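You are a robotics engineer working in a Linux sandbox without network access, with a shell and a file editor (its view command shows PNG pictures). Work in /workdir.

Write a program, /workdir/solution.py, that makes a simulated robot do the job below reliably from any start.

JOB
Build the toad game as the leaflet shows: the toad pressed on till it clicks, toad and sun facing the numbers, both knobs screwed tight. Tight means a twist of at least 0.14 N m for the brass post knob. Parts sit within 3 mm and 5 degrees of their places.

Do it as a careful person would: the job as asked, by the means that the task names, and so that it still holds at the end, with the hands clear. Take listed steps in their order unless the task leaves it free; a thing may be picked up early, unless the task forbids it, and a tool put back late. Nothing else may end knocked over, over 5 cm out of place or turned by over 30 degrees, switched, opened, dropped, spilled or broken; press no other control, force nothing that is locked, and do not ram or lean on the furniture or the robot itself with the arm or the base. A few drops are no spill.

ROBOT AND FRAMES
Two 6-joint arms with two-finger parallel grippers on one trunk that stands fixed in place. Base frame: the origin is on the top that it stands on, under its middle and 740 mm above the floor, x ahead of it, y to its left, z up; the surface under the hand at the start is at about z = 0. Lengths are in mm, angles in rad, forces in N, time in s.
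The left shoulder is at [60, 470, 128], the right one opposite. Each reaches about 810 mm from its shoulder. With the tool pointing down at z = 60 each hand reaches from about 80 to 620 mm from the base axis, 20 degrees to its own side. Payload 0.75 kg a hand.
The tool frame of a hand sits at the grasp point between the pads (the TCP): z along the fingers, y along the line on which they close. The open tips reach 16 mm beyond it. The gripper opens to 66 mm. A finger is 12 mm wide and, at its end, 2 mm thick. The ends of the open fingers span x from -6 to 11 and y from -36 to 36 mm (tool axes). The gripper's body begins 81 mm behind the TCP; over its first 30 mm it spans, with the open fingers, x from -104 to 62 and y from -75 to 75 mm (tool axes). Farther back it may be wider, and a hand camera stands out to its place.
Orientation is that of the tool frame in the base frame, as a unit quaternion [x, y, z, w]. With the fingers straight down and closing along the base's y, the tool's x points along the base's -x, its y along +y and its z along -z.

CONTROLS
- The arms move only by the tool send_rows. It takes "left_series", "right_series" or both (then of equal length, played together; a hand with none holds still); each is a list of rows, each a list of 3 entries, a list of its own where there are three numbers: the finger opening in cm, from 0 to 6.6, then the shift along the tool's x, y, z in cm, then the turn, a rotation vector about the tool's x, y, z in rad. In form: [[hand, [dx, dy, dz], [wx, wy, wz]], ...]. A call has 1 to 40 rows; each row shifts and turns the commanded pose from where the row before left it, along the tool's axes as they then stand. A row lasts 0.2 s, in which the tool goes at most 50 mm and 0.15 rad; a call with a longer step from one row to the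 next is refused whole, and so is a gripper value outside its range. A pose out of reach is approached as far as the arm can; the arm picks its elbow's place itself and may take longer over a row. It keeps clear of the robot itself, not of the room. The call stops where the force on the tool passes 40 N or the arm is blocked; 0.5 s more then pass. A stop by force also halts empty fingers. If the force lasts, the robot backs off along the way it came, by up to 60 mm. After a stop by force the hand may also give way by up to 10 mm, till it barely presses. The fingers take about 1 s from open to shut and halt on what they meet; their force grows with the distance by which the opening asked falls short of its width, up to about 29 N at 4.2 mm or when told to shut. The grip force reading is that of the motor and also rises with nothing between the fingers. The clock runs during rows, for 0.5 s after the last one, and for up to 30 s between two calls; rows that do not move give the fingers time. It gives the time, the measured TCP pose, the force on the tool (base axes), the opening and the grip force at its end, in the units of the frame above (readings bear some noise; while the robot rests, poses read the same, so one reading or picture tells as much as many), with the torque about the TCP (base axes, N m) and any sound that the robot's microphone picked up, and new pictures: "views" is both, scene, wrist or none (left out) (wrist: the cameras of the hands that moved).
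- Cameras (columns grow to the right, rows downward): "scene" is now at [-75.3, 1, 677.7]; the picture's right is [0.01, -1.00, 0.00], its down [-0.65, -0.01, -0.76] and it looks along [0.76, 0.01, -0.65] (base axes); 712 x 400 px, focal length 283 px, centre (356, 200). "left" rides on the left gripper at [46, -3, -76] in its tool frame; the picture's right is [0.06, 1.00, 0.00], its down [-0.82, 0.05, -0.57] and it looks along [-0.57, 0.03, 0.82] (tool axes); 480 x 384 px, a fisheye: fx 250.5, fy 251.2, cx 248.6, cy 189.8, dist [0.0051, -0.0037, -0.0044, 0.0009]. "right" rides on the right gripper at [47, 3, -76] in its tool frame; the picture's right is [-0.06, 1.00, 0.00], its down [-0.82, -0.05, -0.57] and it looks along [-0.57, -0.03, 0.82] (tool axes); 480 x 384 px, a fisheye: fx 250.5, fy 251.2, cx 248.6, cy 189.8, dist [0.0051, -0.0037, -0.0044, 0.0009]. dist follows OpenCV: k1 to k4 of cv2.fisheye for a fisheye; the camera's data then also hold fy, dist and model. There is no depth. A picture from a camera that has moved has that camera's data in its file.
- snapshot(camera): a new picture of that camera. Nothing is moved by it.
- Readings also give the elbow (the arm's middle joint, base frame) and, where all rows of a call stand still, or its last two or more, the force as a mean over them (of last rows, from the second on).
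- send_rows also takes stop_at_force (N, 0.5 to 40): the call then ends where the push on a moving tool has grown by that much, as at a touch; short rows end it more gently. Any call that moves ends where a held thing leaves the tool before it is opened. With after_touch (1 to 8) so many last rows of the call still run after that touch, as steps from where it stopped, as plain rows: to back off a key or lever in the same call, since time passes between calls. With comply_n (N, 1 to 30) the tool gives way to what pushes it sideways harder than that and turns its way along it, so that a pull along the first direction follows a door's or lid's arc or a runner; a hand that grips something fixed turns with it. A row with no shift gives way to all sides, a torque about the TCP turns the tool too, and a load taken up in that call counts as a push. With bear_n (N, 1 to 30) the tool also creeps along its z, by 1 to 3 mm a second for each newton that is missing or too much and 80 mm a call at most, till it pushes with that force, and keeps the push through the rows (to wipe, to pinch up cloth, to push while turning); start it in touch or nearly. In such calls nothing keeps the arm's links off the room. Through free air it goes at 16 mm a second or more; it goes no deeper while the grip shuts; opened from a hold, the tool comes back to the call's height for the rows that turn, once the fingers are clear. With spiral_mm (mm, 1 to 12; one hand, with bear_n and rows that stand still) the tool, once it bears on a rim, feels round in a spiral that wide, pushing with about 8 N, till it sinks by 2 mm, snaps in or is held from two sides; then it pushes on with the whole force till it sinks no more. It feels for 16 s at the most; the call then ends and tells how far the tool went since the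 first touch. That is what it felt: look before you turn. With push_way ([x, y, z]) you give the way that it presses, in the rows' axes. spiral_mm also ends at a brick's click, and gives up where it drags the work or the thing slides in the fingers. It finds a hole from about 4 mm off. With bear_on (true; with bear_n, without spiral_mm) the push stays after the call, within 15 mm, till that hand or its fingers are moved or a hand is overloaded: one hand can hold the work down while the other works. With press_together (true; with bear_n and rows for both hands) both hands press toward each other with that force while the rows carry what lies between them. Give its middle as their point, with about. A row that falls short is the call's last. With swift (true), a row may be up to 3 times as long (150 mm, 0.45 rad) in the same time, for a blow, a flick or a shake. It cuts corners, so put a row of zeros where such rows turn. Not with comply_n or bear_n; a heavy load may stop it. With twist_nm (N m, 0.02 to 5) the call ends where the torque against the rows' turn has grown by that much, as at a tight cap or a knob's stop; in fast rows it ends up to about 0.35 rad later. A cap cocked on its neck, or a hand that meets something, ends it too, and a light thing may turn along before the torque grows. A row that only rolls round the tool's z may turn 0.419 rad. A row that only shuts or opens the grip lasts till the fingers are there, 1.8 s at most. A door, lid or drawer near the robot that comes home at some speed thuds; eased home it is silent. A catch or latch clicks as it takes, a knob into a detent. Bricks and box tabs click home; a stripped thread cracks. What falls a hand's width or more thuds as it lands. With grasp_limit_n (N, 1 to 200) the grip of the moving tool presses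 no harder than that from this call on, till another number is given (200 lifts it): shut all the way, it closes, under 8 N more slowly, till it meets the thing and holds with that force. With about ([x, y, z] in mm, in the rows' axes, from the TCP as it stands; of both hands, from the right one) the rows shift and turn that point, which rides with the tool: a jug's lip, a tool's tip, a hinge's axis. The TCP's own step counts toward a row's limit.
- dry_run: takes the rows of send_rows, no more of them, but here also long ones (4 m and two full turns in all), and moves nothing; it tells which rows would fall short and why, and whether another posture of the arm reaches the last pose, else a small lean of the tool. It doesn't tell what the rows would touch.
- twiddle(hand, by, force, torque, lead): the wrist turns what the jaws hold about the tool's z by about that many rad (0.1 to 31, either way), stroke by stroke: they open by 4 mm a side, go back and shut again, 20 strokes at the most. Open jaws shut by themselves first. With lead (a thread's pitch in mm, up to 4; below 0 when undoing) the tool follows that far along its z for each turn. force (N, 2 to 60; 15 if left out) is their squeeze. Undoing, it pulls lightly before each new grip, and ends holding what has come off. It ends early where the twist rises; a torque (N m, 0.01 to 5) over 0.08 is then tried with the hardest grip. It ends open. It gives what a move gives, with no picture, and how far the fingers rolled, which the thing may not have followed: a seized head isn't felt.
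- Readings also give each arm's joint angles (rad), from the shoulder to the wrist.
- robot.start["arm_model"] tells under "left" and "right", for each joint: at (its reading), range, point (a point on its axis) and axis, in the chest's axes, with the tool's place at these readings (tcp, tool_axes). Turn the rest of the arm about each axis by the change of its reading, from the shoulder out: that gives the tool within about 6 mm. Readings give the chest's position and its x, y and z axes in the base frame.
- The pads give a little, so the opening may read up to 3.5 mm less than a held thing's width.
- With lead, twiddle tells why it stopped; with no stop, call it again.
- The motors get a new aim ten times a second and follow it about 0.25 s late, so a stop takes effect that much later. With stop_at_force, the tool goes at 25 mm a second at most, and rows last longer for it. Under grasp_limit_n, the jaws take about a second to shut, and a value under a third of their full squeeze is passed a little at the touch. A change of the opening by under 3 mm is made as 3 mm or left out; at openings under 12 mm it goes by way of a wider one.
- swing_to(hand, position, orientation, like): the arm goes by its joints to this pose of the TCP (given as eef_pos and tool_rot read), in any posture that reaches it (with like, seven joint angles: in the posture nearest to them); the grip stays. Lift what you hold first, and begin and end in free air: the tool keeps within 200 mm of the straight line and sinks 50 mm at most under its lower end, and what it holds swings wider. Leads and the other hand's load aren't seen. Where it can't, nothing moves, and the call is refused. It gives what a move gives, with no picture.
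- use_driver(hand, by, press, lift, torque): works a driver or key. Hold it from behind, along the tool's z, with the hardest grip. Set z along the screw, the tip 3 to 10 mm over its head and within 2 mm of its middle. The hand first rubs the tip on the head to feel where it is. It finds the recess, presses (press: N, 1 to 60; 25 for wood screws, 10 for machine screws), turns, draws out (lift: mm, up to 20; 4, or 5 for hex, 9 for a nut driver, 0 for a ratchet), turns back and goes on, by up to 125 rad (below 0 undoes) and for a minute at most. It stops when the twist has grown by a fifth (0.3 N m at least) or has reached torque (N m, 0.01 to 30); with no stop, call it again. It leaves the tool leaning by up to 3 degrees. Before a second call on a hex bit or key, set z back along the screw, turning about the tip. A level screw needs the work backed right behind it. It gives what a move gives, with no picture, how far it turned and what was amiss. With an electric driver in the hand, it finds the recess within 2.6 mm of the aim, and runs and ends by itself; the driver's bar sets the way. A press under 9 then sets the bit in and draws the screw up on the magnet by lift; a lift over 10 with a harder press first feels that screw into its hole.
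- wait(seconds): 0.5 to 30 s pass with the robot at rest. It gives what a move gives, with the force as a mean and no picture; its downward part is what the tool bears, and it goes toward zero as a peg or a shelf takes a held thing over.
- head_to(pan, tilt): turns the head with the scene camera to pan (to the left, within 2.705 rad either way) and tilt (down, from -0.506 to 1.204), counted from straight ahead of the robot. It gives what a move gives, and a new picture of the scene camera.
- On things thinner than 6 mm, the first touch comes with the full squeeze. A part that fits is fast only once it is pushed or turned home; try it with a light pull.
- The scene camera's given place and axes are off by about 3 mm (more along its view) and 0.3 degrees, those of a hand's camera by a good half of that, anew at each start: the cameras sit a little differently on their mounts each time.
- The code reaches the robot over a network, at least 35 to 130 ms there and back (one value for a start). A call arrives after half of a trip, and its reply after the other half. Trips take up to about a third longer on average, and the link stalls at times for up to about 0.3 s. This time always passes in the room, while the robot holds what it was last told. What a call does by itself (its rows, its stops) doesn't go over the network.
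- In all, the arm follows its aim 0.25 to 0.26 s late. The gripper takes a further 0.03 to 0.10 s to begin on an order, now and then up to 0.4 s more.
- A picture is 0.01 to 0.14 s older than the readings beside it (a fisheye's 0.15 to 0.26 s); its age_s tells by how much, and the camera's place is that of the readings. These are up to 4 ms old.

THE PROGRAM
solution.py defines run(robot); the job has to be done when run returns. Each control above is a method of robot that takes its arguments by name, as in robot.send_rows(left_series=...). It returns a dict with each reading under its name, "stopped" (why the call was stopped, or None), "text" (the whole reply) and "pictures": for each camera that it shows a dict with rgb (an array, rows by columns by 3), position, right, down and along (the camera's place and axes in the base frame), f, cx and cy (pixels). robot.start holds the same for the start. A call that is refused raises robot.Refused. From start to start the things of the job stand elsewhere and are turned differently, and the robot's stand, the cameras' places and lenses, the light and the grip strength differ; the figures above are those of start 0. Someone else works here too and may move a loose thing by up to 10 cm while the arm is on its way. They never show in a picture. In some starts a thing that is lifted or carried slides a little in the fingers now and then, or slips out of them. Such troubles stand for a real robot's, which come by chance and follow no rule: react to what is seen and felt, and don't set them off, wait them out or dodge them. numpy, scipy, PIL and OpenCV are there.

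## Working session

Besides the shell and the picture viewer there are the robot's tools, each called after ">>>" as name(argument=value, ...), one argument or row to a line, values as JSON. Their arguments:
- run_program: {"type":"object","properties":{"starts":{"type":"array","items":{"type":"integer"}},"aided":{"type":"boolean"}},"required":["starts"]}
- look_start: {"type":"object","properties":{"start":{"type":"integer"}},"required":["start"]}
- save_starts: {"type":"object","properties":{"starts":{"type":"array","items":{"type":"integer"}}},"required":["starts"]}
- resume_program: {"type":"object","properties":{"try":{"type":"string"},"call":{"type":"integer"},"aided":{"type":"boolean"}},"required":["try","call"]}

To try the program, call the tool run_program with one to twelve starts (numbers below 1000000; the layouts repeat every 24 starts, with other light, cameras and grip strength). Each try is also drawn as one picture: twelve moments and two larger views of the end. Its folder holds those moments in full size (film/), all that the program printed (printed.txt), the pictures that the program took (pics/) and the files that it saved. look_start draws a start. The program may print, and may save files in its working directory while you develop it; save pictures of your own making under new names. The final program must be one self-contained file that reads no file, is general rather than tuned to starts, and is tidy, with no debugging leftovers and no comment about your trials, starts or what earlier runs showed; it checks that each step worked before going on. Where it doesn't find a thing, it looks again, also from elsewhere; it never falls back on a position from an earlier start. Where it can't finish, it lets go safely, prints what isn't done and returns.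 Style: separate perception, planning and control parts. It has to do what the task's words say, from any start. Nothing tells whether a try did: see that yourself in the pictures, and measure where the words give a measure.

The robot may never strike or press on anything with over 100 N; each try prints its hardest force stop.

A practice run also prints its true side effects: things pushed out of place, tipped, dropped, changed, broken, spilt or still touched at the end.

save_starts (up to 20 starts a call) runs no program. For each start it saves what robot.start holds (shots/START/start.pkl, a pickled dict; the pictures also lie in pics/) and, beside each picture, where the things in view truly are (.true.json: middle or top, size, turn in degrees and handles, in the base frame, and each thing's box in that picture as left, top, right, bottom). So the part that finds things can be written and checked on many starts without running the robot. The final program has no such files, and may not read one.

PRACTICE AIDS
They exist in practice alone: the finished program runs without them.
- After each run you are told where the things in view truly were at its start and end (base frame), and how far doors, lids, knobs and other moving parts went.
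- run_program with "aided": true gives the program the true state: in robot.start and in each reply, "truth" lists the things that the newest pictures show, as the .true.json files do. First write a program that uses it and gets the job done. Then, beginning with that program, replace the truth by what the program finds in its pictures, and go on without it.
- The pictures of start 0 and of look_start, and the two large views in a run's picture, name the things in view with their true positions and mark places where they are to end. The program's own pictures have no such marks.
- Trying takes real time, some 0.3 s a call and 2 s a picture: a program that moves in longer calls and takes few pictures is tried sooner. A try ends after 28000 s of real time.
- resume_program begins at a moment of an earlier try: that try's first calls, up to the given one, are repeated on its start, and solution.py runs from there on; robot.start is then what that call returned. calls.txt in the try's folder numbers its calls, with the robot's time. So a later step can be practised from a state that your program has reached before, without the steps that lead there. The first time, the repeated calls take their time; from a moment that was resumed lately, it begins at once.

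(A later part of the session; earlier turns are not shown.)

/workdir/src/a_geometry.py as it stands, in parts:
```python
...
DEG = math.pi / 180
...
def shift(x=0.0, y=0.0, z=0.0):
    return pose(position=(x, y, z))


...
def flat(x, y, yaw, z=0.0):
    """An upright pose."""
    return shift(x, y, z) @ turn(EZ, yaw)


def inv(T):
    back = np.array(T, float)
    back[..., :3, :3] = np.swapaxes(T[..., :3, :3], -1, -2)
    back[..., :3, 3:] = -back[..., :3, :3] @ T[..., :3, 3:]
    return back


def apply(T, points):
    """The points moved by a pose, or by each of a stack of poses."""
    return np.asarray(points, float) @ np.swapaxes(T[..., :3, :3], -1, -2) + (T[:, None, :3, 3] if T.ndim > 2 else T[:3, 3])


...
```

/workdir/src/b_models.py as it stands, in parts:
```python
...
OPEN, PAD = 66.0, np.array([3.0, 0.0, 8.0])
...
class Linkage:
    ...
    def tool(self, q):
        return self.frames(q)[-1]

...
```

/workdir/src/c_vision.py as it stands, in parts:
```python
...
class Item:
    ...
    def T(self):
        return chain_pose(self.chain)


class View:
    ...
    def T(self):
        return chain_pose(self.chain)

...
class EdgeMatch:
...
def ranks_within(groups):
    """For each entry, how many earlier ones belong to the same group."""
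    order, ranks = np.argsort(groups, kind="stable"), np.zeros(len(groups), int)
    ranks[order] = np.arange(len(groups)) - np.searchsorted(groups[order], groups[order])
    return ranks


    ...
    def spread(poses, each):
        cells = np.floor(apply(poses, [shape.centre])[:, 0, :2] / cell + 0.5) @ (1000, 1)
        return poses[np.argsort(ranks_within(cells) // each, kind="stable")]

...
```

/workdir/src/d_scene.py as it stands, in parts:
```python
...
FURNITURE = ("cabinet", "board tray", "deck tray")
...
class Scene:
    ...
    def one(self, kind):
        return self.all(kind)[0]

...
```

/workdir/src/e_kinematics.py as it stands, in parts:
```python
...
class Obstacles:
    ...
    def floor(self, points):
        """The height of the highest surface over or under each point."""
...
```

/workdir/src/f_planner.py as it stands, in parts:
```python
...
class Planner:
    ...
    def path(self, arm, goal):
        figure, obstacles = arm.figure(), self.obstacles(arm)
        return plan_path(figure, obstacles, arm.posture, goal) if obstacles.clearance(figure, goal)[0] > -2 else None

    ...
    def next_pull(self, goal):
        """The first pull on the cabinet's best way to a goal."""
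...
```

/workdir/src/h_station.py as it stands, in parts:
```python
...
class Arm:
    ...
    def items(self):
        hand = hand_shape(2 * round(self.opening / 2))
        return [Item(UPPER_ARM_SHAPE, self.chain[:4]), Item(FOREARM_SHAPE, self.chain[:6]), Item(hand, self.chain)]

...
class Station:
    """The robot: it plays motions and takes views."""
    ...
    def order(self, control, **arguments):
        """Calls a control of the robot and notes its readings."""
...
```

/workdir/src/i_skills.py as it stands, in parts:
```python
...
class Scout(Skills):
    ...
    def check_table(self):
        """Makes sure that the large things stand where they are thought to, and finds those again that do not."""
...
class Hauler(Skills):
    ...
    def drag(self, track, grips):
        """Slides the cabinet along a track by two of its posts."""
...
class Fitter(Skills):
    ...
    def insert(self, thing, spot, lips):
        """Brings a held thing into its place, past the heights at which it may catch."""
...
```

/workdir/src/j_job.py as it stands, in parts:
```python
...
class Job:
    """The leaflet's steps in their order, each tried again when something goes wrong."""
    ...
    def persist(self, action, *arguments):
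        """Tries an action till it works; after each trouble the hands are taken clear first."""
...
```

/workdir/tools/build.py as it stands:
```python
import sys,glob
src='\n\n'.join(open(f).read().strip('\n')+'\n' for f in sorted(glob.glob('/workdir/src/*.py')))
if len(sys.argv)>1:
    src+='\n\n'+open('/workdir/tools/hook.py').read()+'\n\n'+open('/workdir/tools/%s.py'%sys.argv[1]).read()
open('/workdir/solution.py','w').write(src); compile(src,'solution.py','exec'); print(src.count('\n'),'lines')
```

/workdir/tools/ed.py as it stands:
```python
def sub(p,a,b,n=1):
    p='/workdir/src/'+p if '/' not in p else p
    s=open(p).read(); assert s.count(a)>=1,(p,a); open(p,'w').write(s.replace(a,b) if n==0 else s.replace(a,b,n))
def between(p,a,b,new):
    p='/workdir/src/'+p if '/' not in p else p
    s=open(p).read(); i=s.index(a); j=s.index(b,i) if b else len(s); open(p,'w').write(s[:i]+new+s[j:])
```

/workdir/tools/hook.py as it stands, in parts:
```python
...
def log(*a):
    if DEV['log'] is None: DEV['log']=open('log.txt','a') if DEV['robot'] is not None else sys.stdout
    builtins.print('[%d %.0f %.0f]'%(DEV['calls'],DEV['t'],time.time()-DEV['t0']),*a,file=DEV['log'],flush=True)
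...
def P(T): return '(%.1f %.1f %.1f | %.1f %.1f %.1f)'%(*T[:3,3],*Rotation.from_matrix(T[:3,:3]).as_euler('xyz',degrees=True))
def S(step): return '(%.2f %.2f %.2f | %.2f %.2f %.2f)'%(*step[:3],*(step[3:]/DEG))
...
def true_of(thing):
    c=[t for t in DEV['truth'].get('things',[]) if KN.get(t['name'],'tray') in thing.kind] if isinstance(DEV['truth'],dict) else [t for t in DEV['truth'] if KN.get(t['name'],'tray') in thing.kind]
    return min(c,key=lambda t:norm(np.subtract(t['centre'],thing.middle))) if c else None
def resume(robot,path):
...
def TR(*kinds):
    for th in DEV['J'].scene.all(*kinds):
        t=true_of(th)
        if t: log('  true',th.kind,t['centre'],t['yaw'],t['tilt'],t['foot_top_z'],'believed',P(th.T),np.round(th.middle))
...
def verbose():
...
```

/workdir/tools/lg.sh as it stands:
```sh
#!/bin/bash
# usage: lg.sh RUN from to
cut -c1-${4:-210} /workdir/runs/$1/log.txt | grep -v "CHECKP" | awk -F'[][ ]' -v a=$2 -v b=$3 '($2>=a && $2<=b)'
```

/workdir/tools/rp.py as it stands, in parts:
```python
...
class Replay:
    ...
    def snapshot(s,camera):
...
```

```bash
cd /workdir; (python3 tools/sim.py 11 14 20 > /tmp/s1.txt 2>&1 &) ; cat src/c_vision.py; cat tools/rp.py
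```

```text
# =============================================================================
# PERCEPTION: pictures, and models fitted to their edges and colours
# =============================================================================
# Ranges of log(red / green), log(blue / green) and log(green), each taken relative to the table top.
COLOURS = {
    "wood": ((0.11, 0.62), (-0.6, 0.15), (-4.0, -0.25)), "pale": ((0.06, 0.5), (-0.6, -0.04), (-2.0, 0.4)),
    "red": ((0.5, 2.5), (-0.6, 0.35), (-4.0, 0.0)), "green": ((-1.2, -0.25), (-0.5, 0.15), (-3.0, 0.3)),
    "brass": ((-0.1, 0.45), (-3.0, -0.33), (-2.5, 0.5)), "yellow": ((-0.1, 0.3), (-3.0, -0.38), (-1.6, 0.5)),
    "cream": ((-0.06, 0.12), (-0.25, 0.06), (-1.1, 0.5)), "grey": ((-0.2, 0.0), (0.07, 0.32), (-1.2, 0.2)),
    "chrome": ((-0.25, 0.13), (-0.17, 0.4), (-2.2, 1.5)),
}


class Picture:
    """One picture with its lens; points are given in the camera's frame (right, down, along)."""

    def __init__(self, data):
        self.rgb = np.asarray(data["rgb"])
        self.height, self.width = self.rgb.shape[:2]
        self.focal = np.array([data["f"], data.get("fy", data["f"])], float)
        self.middle = np.array([data["cx"], data["cy"]], float) - 0.5
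        self.lens = np.asarray(data["dist"], float) if data.get("model") == "fisheye" else None
        axes = Rotation.from_matrix(np.c_[data["right"], data["down"], data["along"]]).as_matrix()
        self.reported = pose(axes, data["position"])
        tone = np.sqrt(self.rgb.astype(np.float32) / 255 + 0.02)
        self.tone = cv2.GaussianBlur(tone, (0, 0), 0.6)
        self.white = np.array([190.0, 172.0, 140.0])
        self._maps = {}

    def colour_map(self, colour):
        """How well each pixel fits a colour, from 0 to 1."""
        if colour not in self._maps:
            red, green, blue = np.log((cv2.GaussianBlur(self.rgb.astype(np.float32), (0, 0), 0.7) + 2) / self.white).T
            fits = [np.clip(0.5 + np.minimum(value - low, high - value) / fade, 0, 1)
                    for value, (low, high), fade in zip((red - green, blue - green, green), COLOURS[colour], (0.08, 0.1, 0.3))]
            fits += [self.standing_out().T] if colour == "chrome" else []
            self._maps[colour] = np.ascontiguousarray(np.prod(fits, axis=0).T, np.float32)
        return self._maps[colour]

    def standing_out(self):
        """How far each pixel differs from the ground round it, from 0 to 1."""
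        tone = np.minimum(250 * self.tone, 255).astype(np.uint8)
        differences = [250 * self.tone - 0.5 - cv2.medianBlur(tone, size) for size in (31, 71)]
        contrast = np.max([np.abs(d).mean(2) + 2 * np.abs(d[..., 0] - d[..., 2]) for d in differences], axis=0)
        return cv2.GaussianBlur(np.clip((contrast - 8) / 14, 0, 1), (0, 0), 0.8)

    def edge_maps(self, blur):
        """For eight directions, by how much each pixel is more of an edge than its surroundings."""
        if blur not in self._maps:
            smooth = cv2.GaussianBlur(self.tone, (0, 0), 0.6)
            gx, gy = (cv2.Sobel(smooth, cv2.CV_32F, dx, 1 - dx, scale=1 / 8) for dx in (1, 0))
            xx, xy, yy = (gx * gx).mean(2), (gx * gy).mean(2), (gy * gy).mean(2)
            angle, strength = 0.5 * np.arctan2(2 * xy, xx - yy), (xx + yy) / (xx + yy + 0.015 ** 2)
            layers = [(strength * np.cos(angle - k * math.pi / 8) ** 8).astype(np.float32) for k in range(8)]
            self._maps[blur] = np.array([cv2.GaussianBlur(a, (0, 0), blur) - cv2.GaussianBlur(a, (0, 0), 3 * blur + 2) for a in layers]) * blur
        return self._maps[blur]

    def _bend(self, angle):
        k, square = self.lens, angle * angle
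        return angle * (1 + square * (k[0] + square * (k[1] + square * (k[2] + square * k[3]))))

    def project(self, points):
        if self.lens is None:
            return points[..., :2] / np.maximum(points[..., 2:], 1.0) * self.focal + self.middle
        side = np.maximum(np.hypot(points[..., 0], points[..., 1]), 1e-9)
        bent = self._bend(np.minimum(np.arctan2(side, points[..., 2]), 1.7))
        return points[..., :2] * (bent / side)[..., None] * self.focal + self.middle

    def rays(self, pixels):
        plane = (np.asarray(pixels, float) - self.middle) / self.focal
        if self.lens is None:
            return unit(np.concatenate([plane, np.ones_like(plane[..., :1])], axis=-1))
        bent = np.maximum(np.linalg.norm(plane, axis=-1, keepdims=True), 1e-9)
        angle = bent.copy()
        for _ in range(4):
            angle += bent - self._bend(angle)
        return np.concatenate([plane / bent * np.sin(angle), np.cos(angle)], axis=-1)

    def slopes(self, points):
        """How the pixels change with the points: n x 2 x 3."""
        here = self.project(points)
        return np.stack([(self.project(points + 0.01 * axis) - here) / 0.01 for axis in np.eye(3)], axis=-1)

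    def grid(self, step):
        """Every so many pixels, as rows by columns by 2."""
        return np.stack(np.meshgrid(np.arange(0, self.width, step), np.arange(0, self.height, step)), axis=-1) + (step - 1) / 2

    def contains(self, pixels, margin=3):
        inside = np.all((pixels >= margin) & (pixels <= np.array([self.width, self.height]) - 1 - margin), axis=-1)
        if self.lens is None:
            return inside
        return inside & (np.linalg.norm(pixels - self.middle, axis=-1) < 262 - margin)


def lookup(image, pixels):
    """The image at the pixels (... x 2), interpolated."""
    grid = pixels.reshape(-1, 2).astype(np.float32)
    count = len(grid)
    grid = np.resize(grid, (count // 512 + 1, 512, 2)) if count else np.zeros((1, 512, 2), np.float32)
    values = cv2.remap(image, grid, None, cv2.INTER_LINEAR, borderMode=cv2.BORDER_REPLICATE)
    return values.reshape(-1, *image.shape[2:])[:count].reshape(pixels.shape[:-1] + image.shape[2:])


class Link:
    """A pose that a fit may change; it is drawn back to its home."""
    pinned = False

    def __init__(self, T):
        self.set(T)
        self.covariance = np.zeros((6, 6))

    def set(self, T):
        self.T, self.home, self.pinned = T.copy(), T.copy(), False

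    def accept(self, looseness):
        """Moves the home, unless it is pinned, to where a fit has put the link, along the axes on which it is loose."""
        loose = np.r_[np.broadcast_to(looseness[0], 3) > 0.4, np.broadcast_to(looseness[1], 3) > 0.4]
        self.home = self.home @ step_pose(step_between(self.home, self.T) * loose * (not self.pinned))


def chain_pose(chain):
    return functools.reduce(np.matmul, [link.T for link in chain], np.eye(4))


class Item:
    """A shape at the end of a chain of links."""

    def __init__(self, shape, chain):
        self.shape, self.chain = shape, list(chain)

    @property
    def T(self):
        return chain_pose(self.chain)


class View:
    """A picture, the links to its camera, the items that may show in it, where it is blind, and its loose links."""

    def __init__(self, picture, chain, items=(), blind=None, free=()):
        self.picture, self.chain, self.items, self.free = picture, list(chain), list(items), dict(free)
        self.blind = np.zeros((picture.height, picture.width), np.uint8) if blind is None else blind

    @property
    def T(self):
        return chain_pose(self.chain)

    def pixels(self, points):
        return self.picture.project(apply(inv(self.T), points))

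    def first_hits(self, rays, items):
        """For rays from the camera (base axes), how many of their lengths away the nearest of some items lies."""
        eye, nearest = self.T[:3, 3], np.full(len(rays), np.inf)
        for item in items:
            back = inv(item.T)
            nearest = np.minimum(nearest, item.shape.hit(apply(back, eye), rays @ back[:3, :3].T))
        return nearest

    def in_sight(self, points):
        """Which points of the base frame the picture shows."""
        local = apply(inv(self.T), points)
        pixels = self.picture.project(local)
        shown = self.picture.contains(pixels) & (local[:, 2] > 5) & (lookup(self.blind, pixels) == 0)
        rays = points[shown] - self.T[:3, 3]
        shown[shown] = self.first_hits(rays, self.items) > 1 - 0.6 / np.linalg.norm(rays, axis=1)
        return shown

    def shows_well(self, points):
        """Which points of the ground a small thing would be seen on, whole and from near enough."""
        near = np.linalg.norm(points - self.T[:3, 3], axis=1) < 1.5 * self.picture.focal[0]
        return near & self.in_sight(points + 4 * EZ) & self.in_sight(points + 30 * EZ)

    def share_shown(self, item):
        """The share of an item that neither lies out of the picture nor behind something else."""
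        bare = View(self.picture, self.chain, self.others(item), self.blind)
        return bare.in_sight(apply(item.T, item.shape.centre + 0.85 * (item.shape.point[::5] - item.shape.centre))).mean()

    def depth_map(self, items, step=3):
        """How far each pixel sees among some items; 0 where the picture is blind."""
        grid = self.picture.grid(step)
        depth = self.first_hits(self.picture.rays(grid.reshape(-1, 2)) @ self.T[:3, :3].T, items).reshape(grid.shape[:2])
        depth = np.where(self.picture.contains(grid), depth, 0).repeat(step, 0).repeat(step, 1)
        return np.where(self.blind, 0, depth[:self.picture.height, :self.picture.width])

    def others(self, item):
        return [other for other in self.items if other.chain[-1] is not item.chain[-1]]

    def room_for(self, item):
        """How far each pixel sees without an item; 0 where it shows another thing of the same shape."""
        others = self.others(item)
        twins = self.depth_map([other for other in others if other.shape is item.shape])
        return np.where(ndimage.minimum_filter(np.where(twins > 0, twins, np.inf), 5) < np.inf, 0, self.depth_map(others))

    def unexplained(self, item):
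        """1 for each pixel, but 0 near the edges of things other than an item."""
        mask = np.ones(self.blind.shape, np.uint8)
        for other in self.others(item):
            index, shape = self.edges(other)[0], other.shape
            points = shape.point[index] + np.linspace(-0.4, 0.4, 5)[:, None, None] * shape.direction[index] * shape.length[index, None]
            pixels = self.pixels(apply(other.T, points.reshape(-1, 3)))
            column, row = np.round(pixels[self.picture.contains(pixels)]).astype(int).T
            mask[row, column] = 0
        return cv2.erode(mask, np.ones((3, 3), np.uint8))

    def edges(self, item):
        """The item's visible edge points: their index and the number of pixels that each stands for."""
        shape = item.shape
        to_camera = inv(self.T) @ item.T
        sight = unit(inv(to_camera)[:3, 3] - shape.point)
        a, b = np.sum(sight * shape.normal_a, axis=1), np.sum(sight * shape.normal_b, axis=1)
        index = np.flatnonzero(np.where(shape.soft, a * b < 0, (a > 0) | (b > 0)))
        index = index[self.in_sight(apply(item.T, shape.point[index] + 0.1 * (shape.normal_a[index] + shape.normal_b[index])))]
        ends = [self.picture.project(apply(to_camera, shape.point[index] + k * shape.direction[index])) for k in (0, 1)]
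        return index, np.linalg.norm(ends[1] - ends[0], axis=1) * shape.length[index]

    def colour_share(self, item):
        """How well the item's visible skin has its colours, and how many pixels it covers."""
        shape, T = item.shape, item.T
        stride = len(shape.skin) // 600 + 1
        skin, normal, colours = shape.skin[::stride], shape.skin_normal[::stride], shape.skin_colour[::stride]
        sight = apply(inv(T), self.T[:3, 3]) - skin
        facing = np.sum(unit(sight) * normal, axis=1)
        shown = (facing > 0.15) & np.isin(colours, list(COLOURS))
        shown[shown] = self.in_sight(apply(T, skin[shown] + 0.3 * normal[shown]))
        area = stride * facing * (2 * shape.spacing * self.picture.focal[0]) ** 2 / np.sum(sight ** 2, axis=1)
        pixels = self.pixels(apply(T, skin))
        good = sum(area[mine] @ lookup(self.picture.colour_map(colour), pixels[mine])
                   for colour in set(colours[shown]) for mine in [shown & (colours == colour)])
        return good / max(area[shown].sum(), 1e-9), area[shown].sum()

    def bore_shows(self, knob):
        """1 if a knob's bore is turned to the camera and shows dark, -1 if it fails to show, and 0 if it is hidden."""
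        if unit(apply(inv(knob.T), self.T[:3, 3]))[2] > -0.45 or not self.in_sight(apply(knob.T, [-EZ]))[0]:
            return 0
        middles = np.array(list(itertools.product(span(-3, 3, 1.5), repeat=2)))
        rings = np.pad(middles[:, None, None] + [ring(1.5, 8), ring(6.5, 8)], ((0, 0), (0, 0), (0, 0), (0, 1)))
        light = lookup(self.picture.tone, self.pixels(apply(knob.T, rings)))[..., 0]
        return 1 if np.min(np.median(light[:, 0], axis=1) / np.percentile(light[:, 1], 25, axis=1)) < 0.72 else -1


class EdgeMatch:
    """The edges of a picture that lie near the edge points of one item."""
    CANDIDATES = 4

    def __init__(self, view, item):
        self.view, self.item = view, item
        self.index, self.extent = view.edges(item)
        self.points = item.shape.point[self.index]

    def seek(self, reach):
        view = self.view
        to_camera = inv(view.T) @ self.item.T
        self.origin = view.picture.project(apply(to_camera, self.points))
        tangent = unit(view.picture.project(apply(to_camera, self.points + self.item.shape.direction[self.index])) - self.origin)
        self.normal = np.c_[-tangent[:, 1], tangent[:, 0]]
        offsets = np.arange(-reach - 1.5, reach + 1.6, 0.5)
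        line = self.origin[:, None] + offsets[:, None] * self.normal[:, None]
        profile = sum(lookup(view.picture.tone, line + k * tangent[:, None]) for k in (-1.5, 0, 1.5)) / 3
        slope = np.sqrt(np.mean((profile[:, 2:] - profile[:, :-2]) ** 2, axis=2))
        before, here, after = slope[:, :-2], slope[:, 1:-1], slope[:, 2:]
        strength = np.where((here > before) & (here >= after), here, 0)
        place = offsets[2:-2] + 0.25 * (before - after) / np.minimum(before - 2 * here + after, -1e-9)
        best = np.argsort(-strength, axis=1)[:, :self.CANDIDATES]
        strength = np.take_along_axis(strength, best, 1)
        self.offset = np.where(strength > 0, np.take_along_axis(place, best, 1), 0)
        self.trust = strength ** 2 / (strength ** 2 + 0.012 ** 2) * np.sqrt(np.minimum(strength / 0.05, 1))

    def residuals(self, spread):
        """For each point: the way to the edge in pixels, how much it counts, and the point in the camera's frame."""
        local = apply(inv(self.view.T) @ self.item.T, self.points)
        misses = self.offset - np.sum((self.view.picture.project(local) - self.origin) * self.normal, axis=1)[:, None]
        shares = self.trust * np.exp(-0.5 * (misses / spread) ** 2)
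        total = shares.sum(1)
        return (shares * misses).sum(1) / (total + 1e-9), total / (total + 0.15), local

    def borne_out(self):
        """The length in pixels of the item's edges that the picture bears out."""
        return float(self.residuals(0.7)[1] @ self.extent) / 0.87


def link_slopes(chain, sign, world, pull, columns, jacobian):
    """Adds how the residuals change with each free link of a chain."""
    T = np.eye(4)
    for link in chain:
        T = T @ link.T
        if link in columns:
            rows = np.c_[pull @ T[:3, :3], np.cross(world - T[:3, 3], pull) @ T[:3, :3]]
            jacobian[:, columns[link]:columns[link] + 6] += sign * rows


COARSE_FIT, FINE_FIT = (4.0, 2.8, 1.8, 1.1, 0.7), (2.0, 1.1, 0.7)


def fit(sightings, free, spreads=FINE_FIT):
    """Moves the free links so that the items' edges meet those in the pictures.

    Sightings pair a view with an item; `free` tells for each link how far it may stray from its home,
    in mm and in degrees about its own axes. The spreads are the pixel tolerances of the rounds.
    """
    columns = {link: 6 * k for k, link in enumerate(free)}
    stiffness = np.concatenate([np.r_[np.broadcast_to(mm, 3), np.broadcast_to(deg, 3) * DEG] for mm, deg in free.values()]) ** -2.0
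    for k, spread in enumerate(spreads):
        if k == 0 or spread == 1.1:
            matches = [EdgeMatch(view, item) for view, item in sightings]
        for match in matches:
            match.seek(math.ceil(2.5 * spread))
        for _ in range(3):
            hessian = np.diag(stiffness)
            push = stiffness * np.concatenate([step_between(link.T, link.home) for link in free])
            for match in matches:
                if not len(match.points):
                    continue
                miss, share, local = match.residuals(spread)
                camera = match.view.T
                pull = np.einsum("ni,nij->nj", match.normal, match.view.picture.slopes(local)) @ camera[:3, :3].T
                jacobian = np.zeros((len(miss), len(push)))
                link_slopes(match.item.chain, 1, apply(camera, local), pull, columns, jacobian)
                link_slopes(match.view.chain, -1, apply(camera, local), pull, columns, jacobian)
                weighted = jacobian.T * (share * match.extent / (10 * spread ** 2))
                hessian += weighted @ jacobian
                push += weighted @ miss
            covariance = np.linalg.inv(hessian)
            step = covariance @ push
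            for link, column in columns.items():
                link.T = link.T @ step_pose(step[column:column + 6])
                link.covariance = covariance[column:column + 6, column:column + 6]
    return matches


def support(matches):
    """The share of the visible edges that the pictures bear out; little that is visible counts for little."""
    return sum(match.borne_out() for match in matches) / (sum(match.extent.sum() for match in matches) + 12)


def pose_scores(picture, depth, fresh, shape, poses, count, blur):
    """For poses of a shape in the camera's frame: the sums of its edge and colour fits, and of their weights."""
    def seen(points):
        local = apply(poses, points).astype(np.float32)
        pixels = picture.project(local)
        column = np.clip(pixels[..., 0] + 0.5, 0, picture.width - 1).astype(int)
        row = np.clip(pixels[..., 1] + 0.5, 0, picture.height - 1).astype(int)
        return local, pixels, row, column, (local[..., 2] > 5) & (np.linalg.norm(local, axis=-1) < depth[row, column] + 5)

    def facing(points, normals):
        return eyes @ normals.T - np.sum(points * normals, axis=1)

    eyes, random, sums = inv(poses)[:, :3, 3], np.random.default_rng(0), np.zeros((4, len(poses)))
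    odds = shape.length * np.where(shape.soft, 0.5, 1)
    k = random.choice(len(odds), count * (4 if shape.soft.mean() > 0.5 else 1), p=odds / odds.sum())
    local, pixels, row, column, shown = seen(shape.point[k])
    a, b = facing(shape.point[k], shape.normal_a[k]), facing(shape.point[k], shape.normal_b[k])
    weight = shown * np.where(shape.soft[k], 2.0 * (a * b < 0), (a > 0) | (b > 0))
    along = picture.project(local + shape.direction[k] @ np.swapaxes(poses[:, :3, :3], 1, 2)) - pixels
    layer = np.round(np.arctan2(along[..., 1], along[..., 0]) * 8 / math.pi + 4).astype(int) % 8
    sums[0], sums[1] = np.sum(weight * fresh[row, column] * picture.edge_maps(blur)[layer, row, column], axis=1), weight.sum(1)
    for colour in set(shape.skin_colour) & set(COLOURS):
        mine = np.flatnonzero(shape.skin_colour == colour)
        k = random.choice(mine, math.ceil(count * len(mine) / len(shape.skin)))
        _, _, row, column, shown = seen(shape.skin[k])
        weight = shown * np.maximum(facing(shape.skin[k], shape.skin_normal[k]), 0) / np.linalg.norm(eyes, axis=1)[:, None]
        sums[2] += np.sum(weight * picture.colour_map(colour)[row, column], axis=1)
        sums[3] += weight.sum(1)
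    return sums


def ranks_within(groups):
    """For each entry, how many earlier ones belong to the same group."""
    order, ranks = np.argsort(groups, kind="stable"), np.zeros(len(groups), int)
    ranks[order] = np.arange(len(groups)) - np.searchsorted(groups[order], groups[order])
    return ranks


def best_poses(views, item, poses, keep, blur=1.6, cell=1e4):
    """Those of many poses of an item that suit the views best: no two of them alike, and few from one cell of the table."""
    def spread(poses, each):
        cells = np.floor(apply(poses, [shape.centre])[:, 0, :2] / cell + 0.5) @ (1000, 1)
        return poses[np.argsort(ranks_within(cells) // each, kind="stable")]

    shape = item.shape
    masks = [(view.room_for(item), view.unexplained(item) if shape.radius < 50 else view.blind == 0) for view in views]
    for count, survivors in ((24, len(poses) // 12 + 300), (90, 300), (400, 300)):
        sums = np.hstack([sum(pose_scores(view.picture, *mask, shape, inv(view.T) @ poses[k:k + 1500], count, blur)
                              for view, mask in zip(views, masks)) for k in range(0, len(poses), 1500)])
        scores = sums[0] / (sums[1] + 0.15 * count) + 0.8 * sums[2] / (sums[3] + 0.04 * count)
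        poses = spread(poses[np.argsort(-scores)], survivors // 20)[:survivors]
    chosen, corners = [], np.array(list(itertools.product(*zip(shape.low, shape.high))))
    while len(poses) and len(chosen) < 6 * keep:
        chosen.append(poses[0])
        apart = np.min([np.linalg.norm(apply(poses, corners) - apply(poses[0] @ S, corners), axis=-1).max(1) for S in shape.symmetries], axis=0)
        poses = poses[apart > 5 + 0.08 * shape.radius]
    return spread(np.array(chosen), 2)[:keep]
# offline replay from a checkpoint with the recorded pictures
exec(open('/workdir/tools/mv.py').read())
import re
class End(BaseException): pass
class Replay:
    class Refused(Exception): pass
    def __init__(s,run,first,last,J):
        s.d='/workdir/runs/'+run; s.J=J; s.n=first; s.last=last
        s.pics=sorted((int(m[1]),m[2]) for f in os.listdir(s.d+'/pics') for m in [re.match(r'(\d+)_(\w+)\.json',f)] if m)
        calls={int(l.split()[0]):l.split()[3] for l in open(s.d+'/calls.txt') if l[0].isdigit()}
        cs=[c for c in sorted(calls) if calls[c] in('snapshot','head_to')]; ps=[p for p in s.pics if p[0]>0]; assert len(cs)==len(ps),(len(cs),len(ps))
        s.file={c:p[0] for c,p in zip(cs,ps)}; s.pics=[(c,p[1]) for c,p in zip(cs,ps) if calls[c]=='snapshot']
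        s.grips=[(int(m[1]),eval(m[2])) for l in open(s.d+'/log.txt') for m in [re.match(r'\[(\d+) .*fingers 0 (\[.*\])',l)] if m]
        s.state={a.side:dict(T=a.reading@a.tare,w=a.opening) for a in J.station.arms}; s.start=dict(t=0)
    def data(s,n,c):
        n=s.file[n]
        d=json.load(open('%s/pics/%03d_%s.json'%(s.d,n,c))); d['rgb']=cv2.imread('%s/pics/%03d_%s.png'%(s.d,n,c))[:,:,::-1].copy(); return d
    def place(s,side,n):
        a=s.J.station.arms[side=='right']; d=json.load(open('%s/pics/%03d_%s.json'%(s.d,s.file[n],side)))
        s.state[side]['T']=pose(Rotation.from_matrix(np.c_[d['right'],d['down'],d['along']]).as_matrix(),d['position'])@inv(a.nominal_mount)
    def reply(s):
        r=dict(stopped=None,text='',t=0)
        for k,v in s.state.items(): r.update({k+'_eef_pos':v['T'][:3,3],k+'_tool_rot':Rotation.from_matrix(v['T'][:3,:3]).as_quat(),k+'_grip_width':v['w'],k+'_force':[0,0,0],k+'_ft_torque':[0,0,0]})
        return r
    def ahead(s,side):
        nx=[p for p in s.pics if p[0]>s.n and p[1]==side]
        if nx: s.place(side,nx[0][0])
    def free(s,side,T):
        a=s.J.station.arms[side=='right']; s.state[side]['T']=T
    def snapshot(s,camera):
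        nx=[p for p in s.pics if p[0]>s.n]
        if not nx or nx[0][0]>s.last: raise End
        if nx[0][1]!=camera: log('!! wanted',camera,'recorded',nx[0])
        n=next(p[0] for p in nx if p[1]==camera); s.n=n; DEV['calls']=n-1
        if camera!='scene':
            s.place(camera,n)
            if camera=='left' and [p for p in s.pics if n<p[0]<=n+2 and p[1]=='right']: s.place('right',next(p[0] for p in s.pics if p[0]>n))
            for a in s.J.station.arms: a.tare=np.eye(4); a.note(s.reply())
        r=s.reply(); r['pictures']={camera:s.data(n,camera)}; DEV['calls']=n; return r
    def wait(s,seconds): return s.reply()
    def head_to(s,**k): return s.reply()
    def swing_to(s,**k): return s.reply()
    def send_rows(s,**k):
        for side in ('left','right'):
            if side+'_series' in k:
                w=k[side+'_series'][-1][0]*10
                if w: s.state[side]['w']=w
                elif s.state[side].get('asked',1)!=0 and s.J.station.arms[side=='right'].load is None:
                    s.state[side]['w']=next(g[1][0] for g in s.grips if g[0]>s.n)
                s.state[side]['asked']=w
        return s.reply()
def replay(run,first,last):
    J=load('/workdir/runs/%s/c%d'%(run,first)); R=J.station.robot=Replay(run,first,last,J); DEV['J']=J; DEV['log']=sys.stdout; DEV['calls']=first
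    def follow(st,paths,*a,**k):
        for arm,path in paths.items(): R.state[arm.side]['T']=arm.commanded=arm.linkage.tool(path[-1]-arm.offsets)
        for arm in st.arms: arm.tare=np.eye(4); arm.note(R.reply())
    Station.follow=follow
    G['flush']=lambda n=0:None; G['mark']=lambda J:None
    return J
def go(J,kind):
    try: J.persist(J.build_in,next(s for s in STEPS if s.kind==kind))
    except End: pass
```

```bash
cd /workdir; cat > /tmp/e2.py <<'E'
import sys; sys.path.insert(0,'/workdir/tools')
from ed import *
sub('c_vision.py','''    def spread(poses, each):
        cells = np.floor(apply(poses, [shape.centre])[:, 0, :2] / cell + 0.5) @ (1000, 1)
        return poses[np.argsort(ranks_within(cells) // each, kind="stable")]
''','''    def spread(poses, order, each):
        cells = np.floor(apply(poses, [shape.centre])[order, 0, :2] / cell + 0.5) @ (1000, 1)
        return order[np.argsort(ranks_within(cells) // each, kind="stable")]
''')
sub('c_vision.py','''        poses = spread(poses[np.argsort(-scores)], survivors // 20)[:survivors]
''','''        poses = poses[spread(poses, np.argsort(-scores), survivors // 20)[:survivors]]
''')
sub('c_vision.py','''    return spread(np.array(chosen), 2)[:keep]
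''','''    return [chosen[k] for k in spread(np.array(chosen), np.arange(len(chosen)), 2)[:keep]]
''')
E
python3 /tmp/e2.py; sleep 150; cat /tmp/s1.txt
```

```text
11 [430.  12.] divi:L divi:L divi:Rh deck:R knob:R knob:L views1 toad:R whee:R views1 whee:R brid:L brid:L sun :L side:L side:L side:Rh knob:R room2.8 knob:L | calls 741 pics 210 t 1109 cpu 69 
14 [430. -43.] pull29/c2 pull7/c0 divi:L divi:L divi:Rh deck:R knob:R knob:L views1 toad:R whee:R brid:L brid:L brid:R sun :L side:L side:L side:Rh knob:R knob:L room2.6 | calls 786 pics 217 t 1197 cpu 63 
```

```bash
cd /workdir; cat > tools/x_haul.py <<'E'
verbose(); Job.ATTEMPTS=2
@guarded
def run(robot):
    J=resume(robot,'053_start212/c44'); J.persist(J.set_cabinet); J.scout.check_table(); TR(*FURNITURE)
E
python3 tools/build.py x_haul
```

```text
3029 lines
```

>>> resume_program(
  try="053_start212",
  call=44,
  aided=true,
)

```text
start 212: the program ran to its end; ended at 238 s after 46 calls; force stops 0; side effects: none; picture: runs/054_start212/film.png
truly, at the start (base frame, mm): toad game cabinet middle [499.0, -9.0, 59.0], turned -171.0 degrees; cream sun board middle [392.0, 289.0, 58.0], turned 89.0 degrees; red side board middle [438.0, 288.0, 32.0], turned 89.0 degrees; red side board middle [484.0, 287.0, 32.0], turned 89.0 degrees; pale divider middle [530.0, 287.0, 28.0], turned 89.0 degrees; pale divider middle [576.0, 286.0, 28.0], turned 89.0 degrees; green deck middle [420.0, -295.0, 40.0], turned 90.0 degrees; yellow paddle wheel middle [565.0, -295.0, 16.0], turned 90.0 degrees; chrome bridge middle [628.0, 225.0, 23.0], turned 89.0 degrees; chrome bridge middle [626.0, 374.0, 23.0], turned -142.0 degrees; brass toad middle [569.0, -213.0, 34.0], turned 90.0 degrees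; brass post knob middle [455.0, -453.0, 9.0], turned 107.0 degrees; brass post knob middle [584.0, -390.0, 14.0], turned 158.0 degrees; toad game leaflet middle [187.0, 10.0, 133.0], turned 91.0 degrees; grey parts tray middle [470.0, -295.0, 12.0], turned 90.0 degrees; grey parts tray middle [514.0, 287.0, 10.0], turned 89.0 degrees
truly, at the end (base frame, mm): toad game cabinet middle [436.0, 3.0, 59.0], turned 92.0 degrees; cream sun board middle [407.0, 314.0, 58.0], turned 90.0 degrees; red side board middle [453.0, 314.0, 32.0], turned 90.0 degrees; red side board middle [499.0, 313.0, 32.0], turned 90.0 degrees; pale divider middle [545.0, 312.0, 28.0], turned 90.0 degrees; pale divider middle [591.0, 312.0, 28.0], turned 90.0 degrees; green deck middle [420.0, -295.0, 40.0], turned 90.0 degrees; yellow paddle wheel middle [565.0, -295.0, 16.0], turned 90.0 degrees; brass toad middle [569.0, -213.0, 34.0], turned 90.0 degrees; brass post knob middle [455.0, -453.0, 9.0], turned 107.0 degrees; brass post knob middle [584.0, -390.0, 14.0], turned 158.0 degrees; toad game leaflet middle [187.0, 10.0, 133.0], turned 91.0 degrees; grey parts tray middle [470.0, -295.0, 12.0], turned 90.0 degrees; grey parts tray middle [530.0, 322.0, 10.0], turned 90.0 degrees
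```

```bash
cd /workdir; tools/lg.sh 054_start212 44 100 240; python3 - <<'E'
import cv2,glob,numpy as np
fs=sorted(glob.glob('/workdir/runs/054_start212/film/*.png')); print([f.split('/')[-1] for f in fs])
E
```

```text
[44 153 101] ===== set_cabinet ()
[45 153 102] table [('cabinet', 0.91), ('deck tray', 0.92), ('leaflet', 0.84), ('board tray', 0.93)]
[45 153 104] pull 21 (505.0 -2.4 0.0 | 0.0 0.0 113.7) goal (430.0 -2.4 0.0 | 0.0 0.0 90.0) crowd 17 ['(121.9 -98.0 94.5 | 180.0 20.0 -0.0)', '(122.0 100.1 94.3 | 180.0 35.0 90.0)']
[56 181 124] fingers 0 [23.8, 23.8]
[63 193 147] hauled (508.6 -3.9 0.0 | 0.0 0.0 114.0)
[67 198 152] find_near cabinet True (518.8 20.4 0.0 | 0.0 0.0 125.5) [0.84 0.71]
[67 198 153] pull 18 (430.0 -2.4 0.0 | 0.0 0.0 90.0) goal (430.0 -2.4 0.0 | 0.0 0.0 90.0) crowd 6 ['(122.0 101.0 94.0 | -180.0 0.0 -90.0)', '(-122.0 97.9 94.5 | 180.0 20.0 90.0)']
[78 221 173] fingers 0 [23.8, 23.8]
[85 232 191] hauled (433.7 0.9 0.0 | 0.0 0.0 90.4)
[89 236 196] find_near cabinet True (434.4 4.8 0.0 | 0.0 0.0 92.5) [0.9  0.74]
[90 236 198] table [('cabinet', 0.9), ('deck tray', 0.89), ('leaflet', 0.86), ('board tray', 0.9)]
[90 236 198]   true cabinet [436.0, 3.0, 59.0] 92.0 0 [0.0, 117.0] believed (434.3 4.7 -0.0 | -0.0 0.0 92.4) [434.   5.  58.]
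[90 236 198]   true deck tray [470.0, -295.0, 12.0] 90.0 0 [0.0, 23.0] believed (469.7 -294.0 0.0 | 0.0 0.0 90.2) [ 470. -294.   12.]
[90 236 198]   true board tray [530.0, 322.0, 10.0] 90.0 0 [0.0, 19.0] believed (528.2 321.3 0.0 | 0.0 0.0 90.1) [528. 321.  10.]
['00_0s.png', '01_22s.png', '02_48s.png', '03_64s.png', '04_83s.png', '05_110s.png', '06_151s.png', '07_172s.png', '08_193s.png', '09_209s.png', '10_237s.png', '11_238s.png']
```

View /workdir/runs/054_start212/film.png

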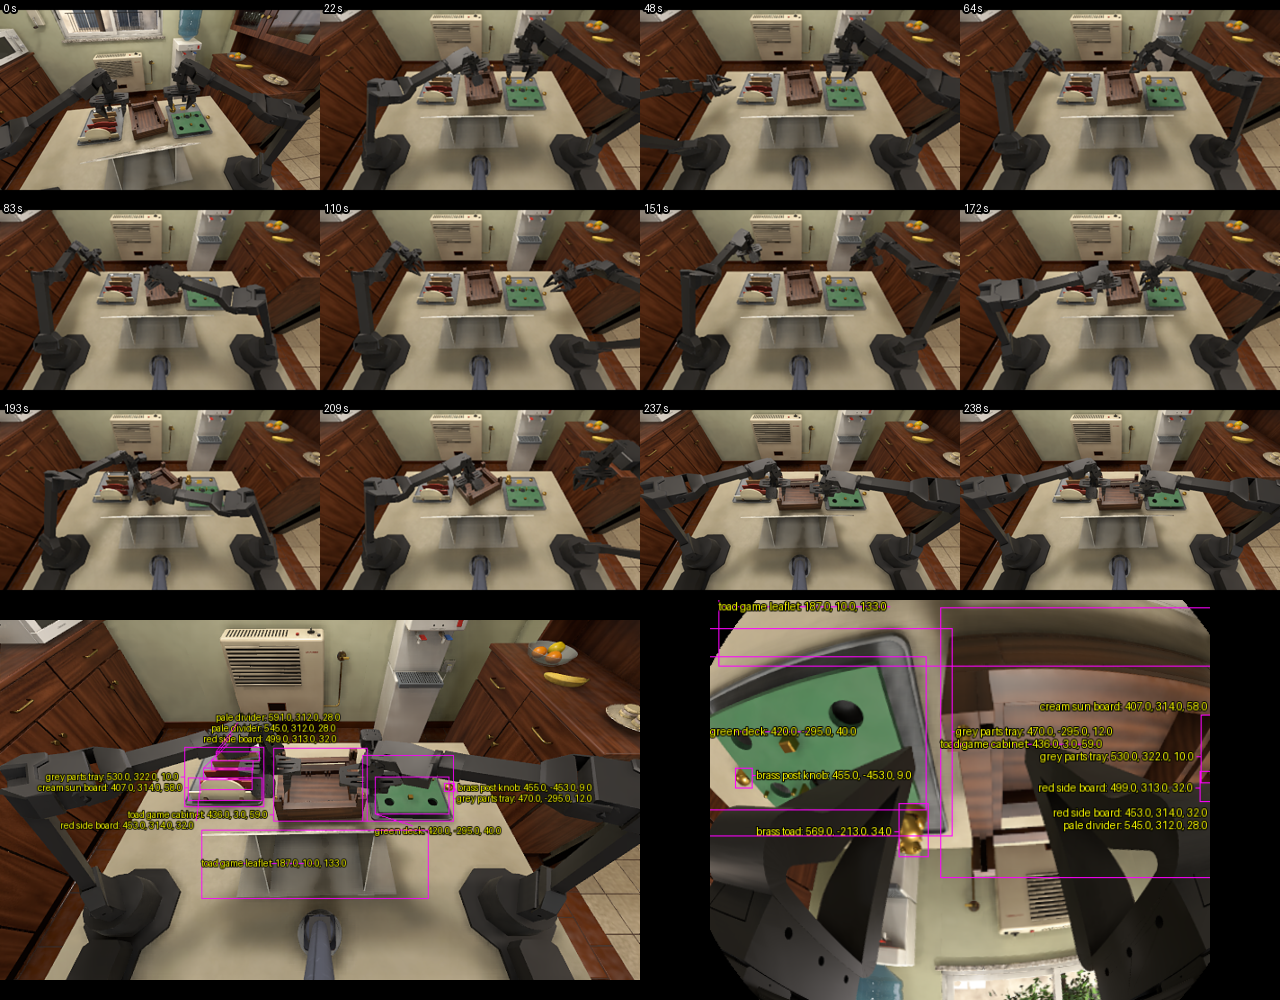

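```bash
cd /workdir; cat > tools/x_haul.py <<'E'
verbose(); Job.ATTEMPTS=1
@guarded
def run(robot):
    J=resume(robot,'053_start212/c44'); st=J.station
    f=Station.follow
    def follow(s,paths,pace=32.,free=True,exact=False):
        r=f(s,paths,pace,free,exact)
        if not free:
            log('open',[a.opening for a in s.arms],'F',[a.force for a in s.arms],'goal',[P(a.linkage.tool(p[-1])) for a,p in paths.items()])
            for a in s.arms:
                pic=s.robot.snapshot(camera=a.side); cv2.imwrite('h%03d_%s.png'%(DEV['calls'],a.side),pic['pictures'][a.side]['rgb'][:,:,::-1])
            t=true_of(s.scene.one('cabinet')); C=flat(*t['centre'][:2],t['yaw']*DEG); log('true',t['centre'],t['yaw'],t['tilt'],[P(inv(C)@a.T@shift(*PAD)) for a in s.arms])
        return r
    Station.follow=follow
    J.scout.check_table(); J.hauler.drag(*J.planner.next_pull(J.site))
E
python3 tools/build.py x_haul
```

```text
3040 lines
```

>>> resume_program(
  try="053_start212",
  call=44,
  aided=true,
)

```text
start 212: the program ran to its end; ended at 198 s after 31 calls; force stops 0; side effects: none; picture: runs/055_start212/film.png
truly, at the start (base frame, mm): toad game cabinet middle [499.0, -9.0, 59.0], turned -171.0 degrees; cream sun board middle [392.0, 289.0, 58.0], turned 89.0 degrees; red side board middle [438.0, 288.0, 32.0], turned 89.0 degrees; red side board middle [484.0, 287.0, 32.0], turned 89.0 degrees; pale divider middle [530.0, 287.0, 28.0], turned 89.0 degrees; pale divider middle [576.0, 286.0, 28.0], turned 89.0 degrees; green deck middle [420.0, -295.0, 40.0], turned 90.0 degrees; yellow paddle wheel middle [565.0, -295.0, 16.0], turned 90.0 degrees; chrome bridge middle [628.0, 225.0, 23.0], turned 89.0 degrees; chrome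 bridge middle [626.0, 374.0, 23.0], turned -142.0 degrees; brass toad middle [569.0, -213.0, 34.0], turned 90.0 degrees; brass post knob middle [455.0, -453.0, 9.0], turned 107.0 degrees; brass post knob middle [584.0, -390.0, 14.0], turned 158.0 degrees; toad game leaflet middle [187.0, 10.0, 133.0], turned 91.0 degrees; grey parts tray middle [470.0, -295.0, 12.0], turned 90.0 degrees; grey parts tray middle [514.0, 287.0, 10.0], turned 89.0 degrees
truly, at the end (base frame, mm): toad game cabinet middle [522.0, 13.0, 59.0], turned 124.0 degrees; cream sun board middle [404.0, 313.0, 58.0], turned 89.0 degrees; red side board middle [450.0, 313.0, 32.0], turned 89.0 degrees; red side board middle [496.0, 312.0, 32.0], turned 89.0 degrees; pale divider middle [542.0, 312.0, 28.0], turned 89.0 degrees; pale divider middle [588.0, 311.0, 28.0], turned 89.0 degrees; green deck middle [420.0, -295.0, 40.0], turned 90.0 degrees; yellow paddle wheel middle [565.0, -295.0, 16.0], turned 90.0 degrees; chrome bridge middle [639.0, 250.0, 23.0], turned 89.0 degrees; chrome bridge middle [638.0, 400.0, 23.0], turned -142.0 degrees; brass toad middle [569.0, -213.0, 34.0], turned 90.0 degrees; brass post knob middle [584.0, -390.0, 14.0], turned 158.0 degrees; toad game leaflet middle [187.0, 10.0, 133.0], turned 91.0 degrees; grey parts tray middle [527.0, 316.0, 10.0], turned 89.0 degrees; grey parts tray middle [470.0, -295.0, 12.0], turned 90.0 degrees
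```

```bash
cd /workdir; tools/lg.sh 055_start212 44 100 260; python3 - <<'E'
import cv2,glob,numpy as np
L=sorted(glob.glob('/workdir/runs/055_start212/h*_left.png')); R=sorted(glob.glob('/workdir/runs/055_start212/h*_right.png'))
g=lambda f:(255*(cv2.imread(f)/255.)**0.7).astype(np.uint8)
cv2.imwrite('/workdir/view/a.png',np.vstack([np.hstack([g(f) for f in S[::2]]) for S in (L,R)]))
E
```

```text
[45 153 2] table [('cabinet', 0.91), ('deck tray', 0.92), ('leaflet', 0.84), ('board tray', 0.93)]
[45 153 3] pull 21 (505.0 -2.4 0.0 | 0.0 0.0 113.7) goal (430.0 -2.4 0.0 | 0.0 0.0 90.0) crowd 17 ['(121.9 -98.0 94.5 | 180.0 20.0 -0.0)', '(122.0 100.1 94.3 | 180.0 35.0 90.0)']
[56 181 28] fingers 0 [23.8, 23.8]
[57 183 32] open [24.2, 24.3] F [array([ 0.5, -6. , -0.6]), array([ 7.6,  5.1, -5.7])] goal ['(389.0 101.8 92.0 | 179.7 20.1 177.0)', '(377.7 -94.8 93.3 | -179.6 34.9 -93.3)']
[59 183 34] true [503.0, -1.0, 59.0] -180.0 0 ['(121.6 -97.8 81.1 | 179.9 19.4 -2.5)', '(122.6 95.1 80.1 | -179.9 34.5 87.0)']
[60 185 38] open [24.6, 24.8] F [array([-0.5, -4.6, -2.4]), array([-0.1, -2.3, -4.9])] goal ['(425.0 132.1 92.0 | 179.7 20.1 160.9)', '(359.6 -53.8 93.3 | -179.6 34.9 -109.4)']
[62 185 40] true [505.0, 5.0, 59.0] 167.0 0 ['(114.9 -98.4 78.8 | 179.9 18.9 -6.4)', '(123.2 92.0 80.5 | 179.9 34.5 83.1)']
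[63 188 45] open [24.3, 25.0] F [array([-5.3,  2.4, -2.3]), array([-0.4, -5.1, -3.2])] goal ['(465.1 150.9 92.0 | 179.7 20.1 145.6)', '(353.0 -11.1 93.3 | -179.6 34.9 -124.6)']
[65 188 47] true [512.0, 11.0, 59.0] 153.0 0 ['(110.9 -97.4 78.6 | 179.8 18.9 -7.8)', '(123.5 91.5 82.3 | -179.4 34.8 82.3)']
[66 190 54] open [24.0, 25.3] F [array([-8.3,  4.3, -4.6]), array([ 0.4, -6.4, -2.9])] goal ['(505.5 157.0 92.0 | 179.7 20.1 129.9)', '(353.9 31.3 93.3 | -179.6 34.9 -140.3)']
[68 190 57] true [516.0, 13.0, 59.0] 138.0 0 ['(108.1 -96.5 77.3 | -179.8 19.1 -8.4)', '(122.7 91.2 82.2 | -179.1 34.6 81.9)']
[69 192 62] open [20.6, 25.8] F [array([-9.5,  3.5, -5.5]), array([-0.3, -9.4, -3.9])] goal ['(546.1 151.3 92.0 | 179.7 20.1 114.2)', '(366.0 71.5 93.3 | -179.6 34.9 -156.1)']
[71 192 65] true [522.0, 13.0, 59.0] 124.0 0 ['(103.8 -94.5 77.4 | -179.9 19.3 -9.7)', '(122.7 88.2 80.9 | -179.1 34.4 79.7)']
[73 194 67] hauled (509.5 -3.4 0.0 | 0.0 0.0 113.7)
```

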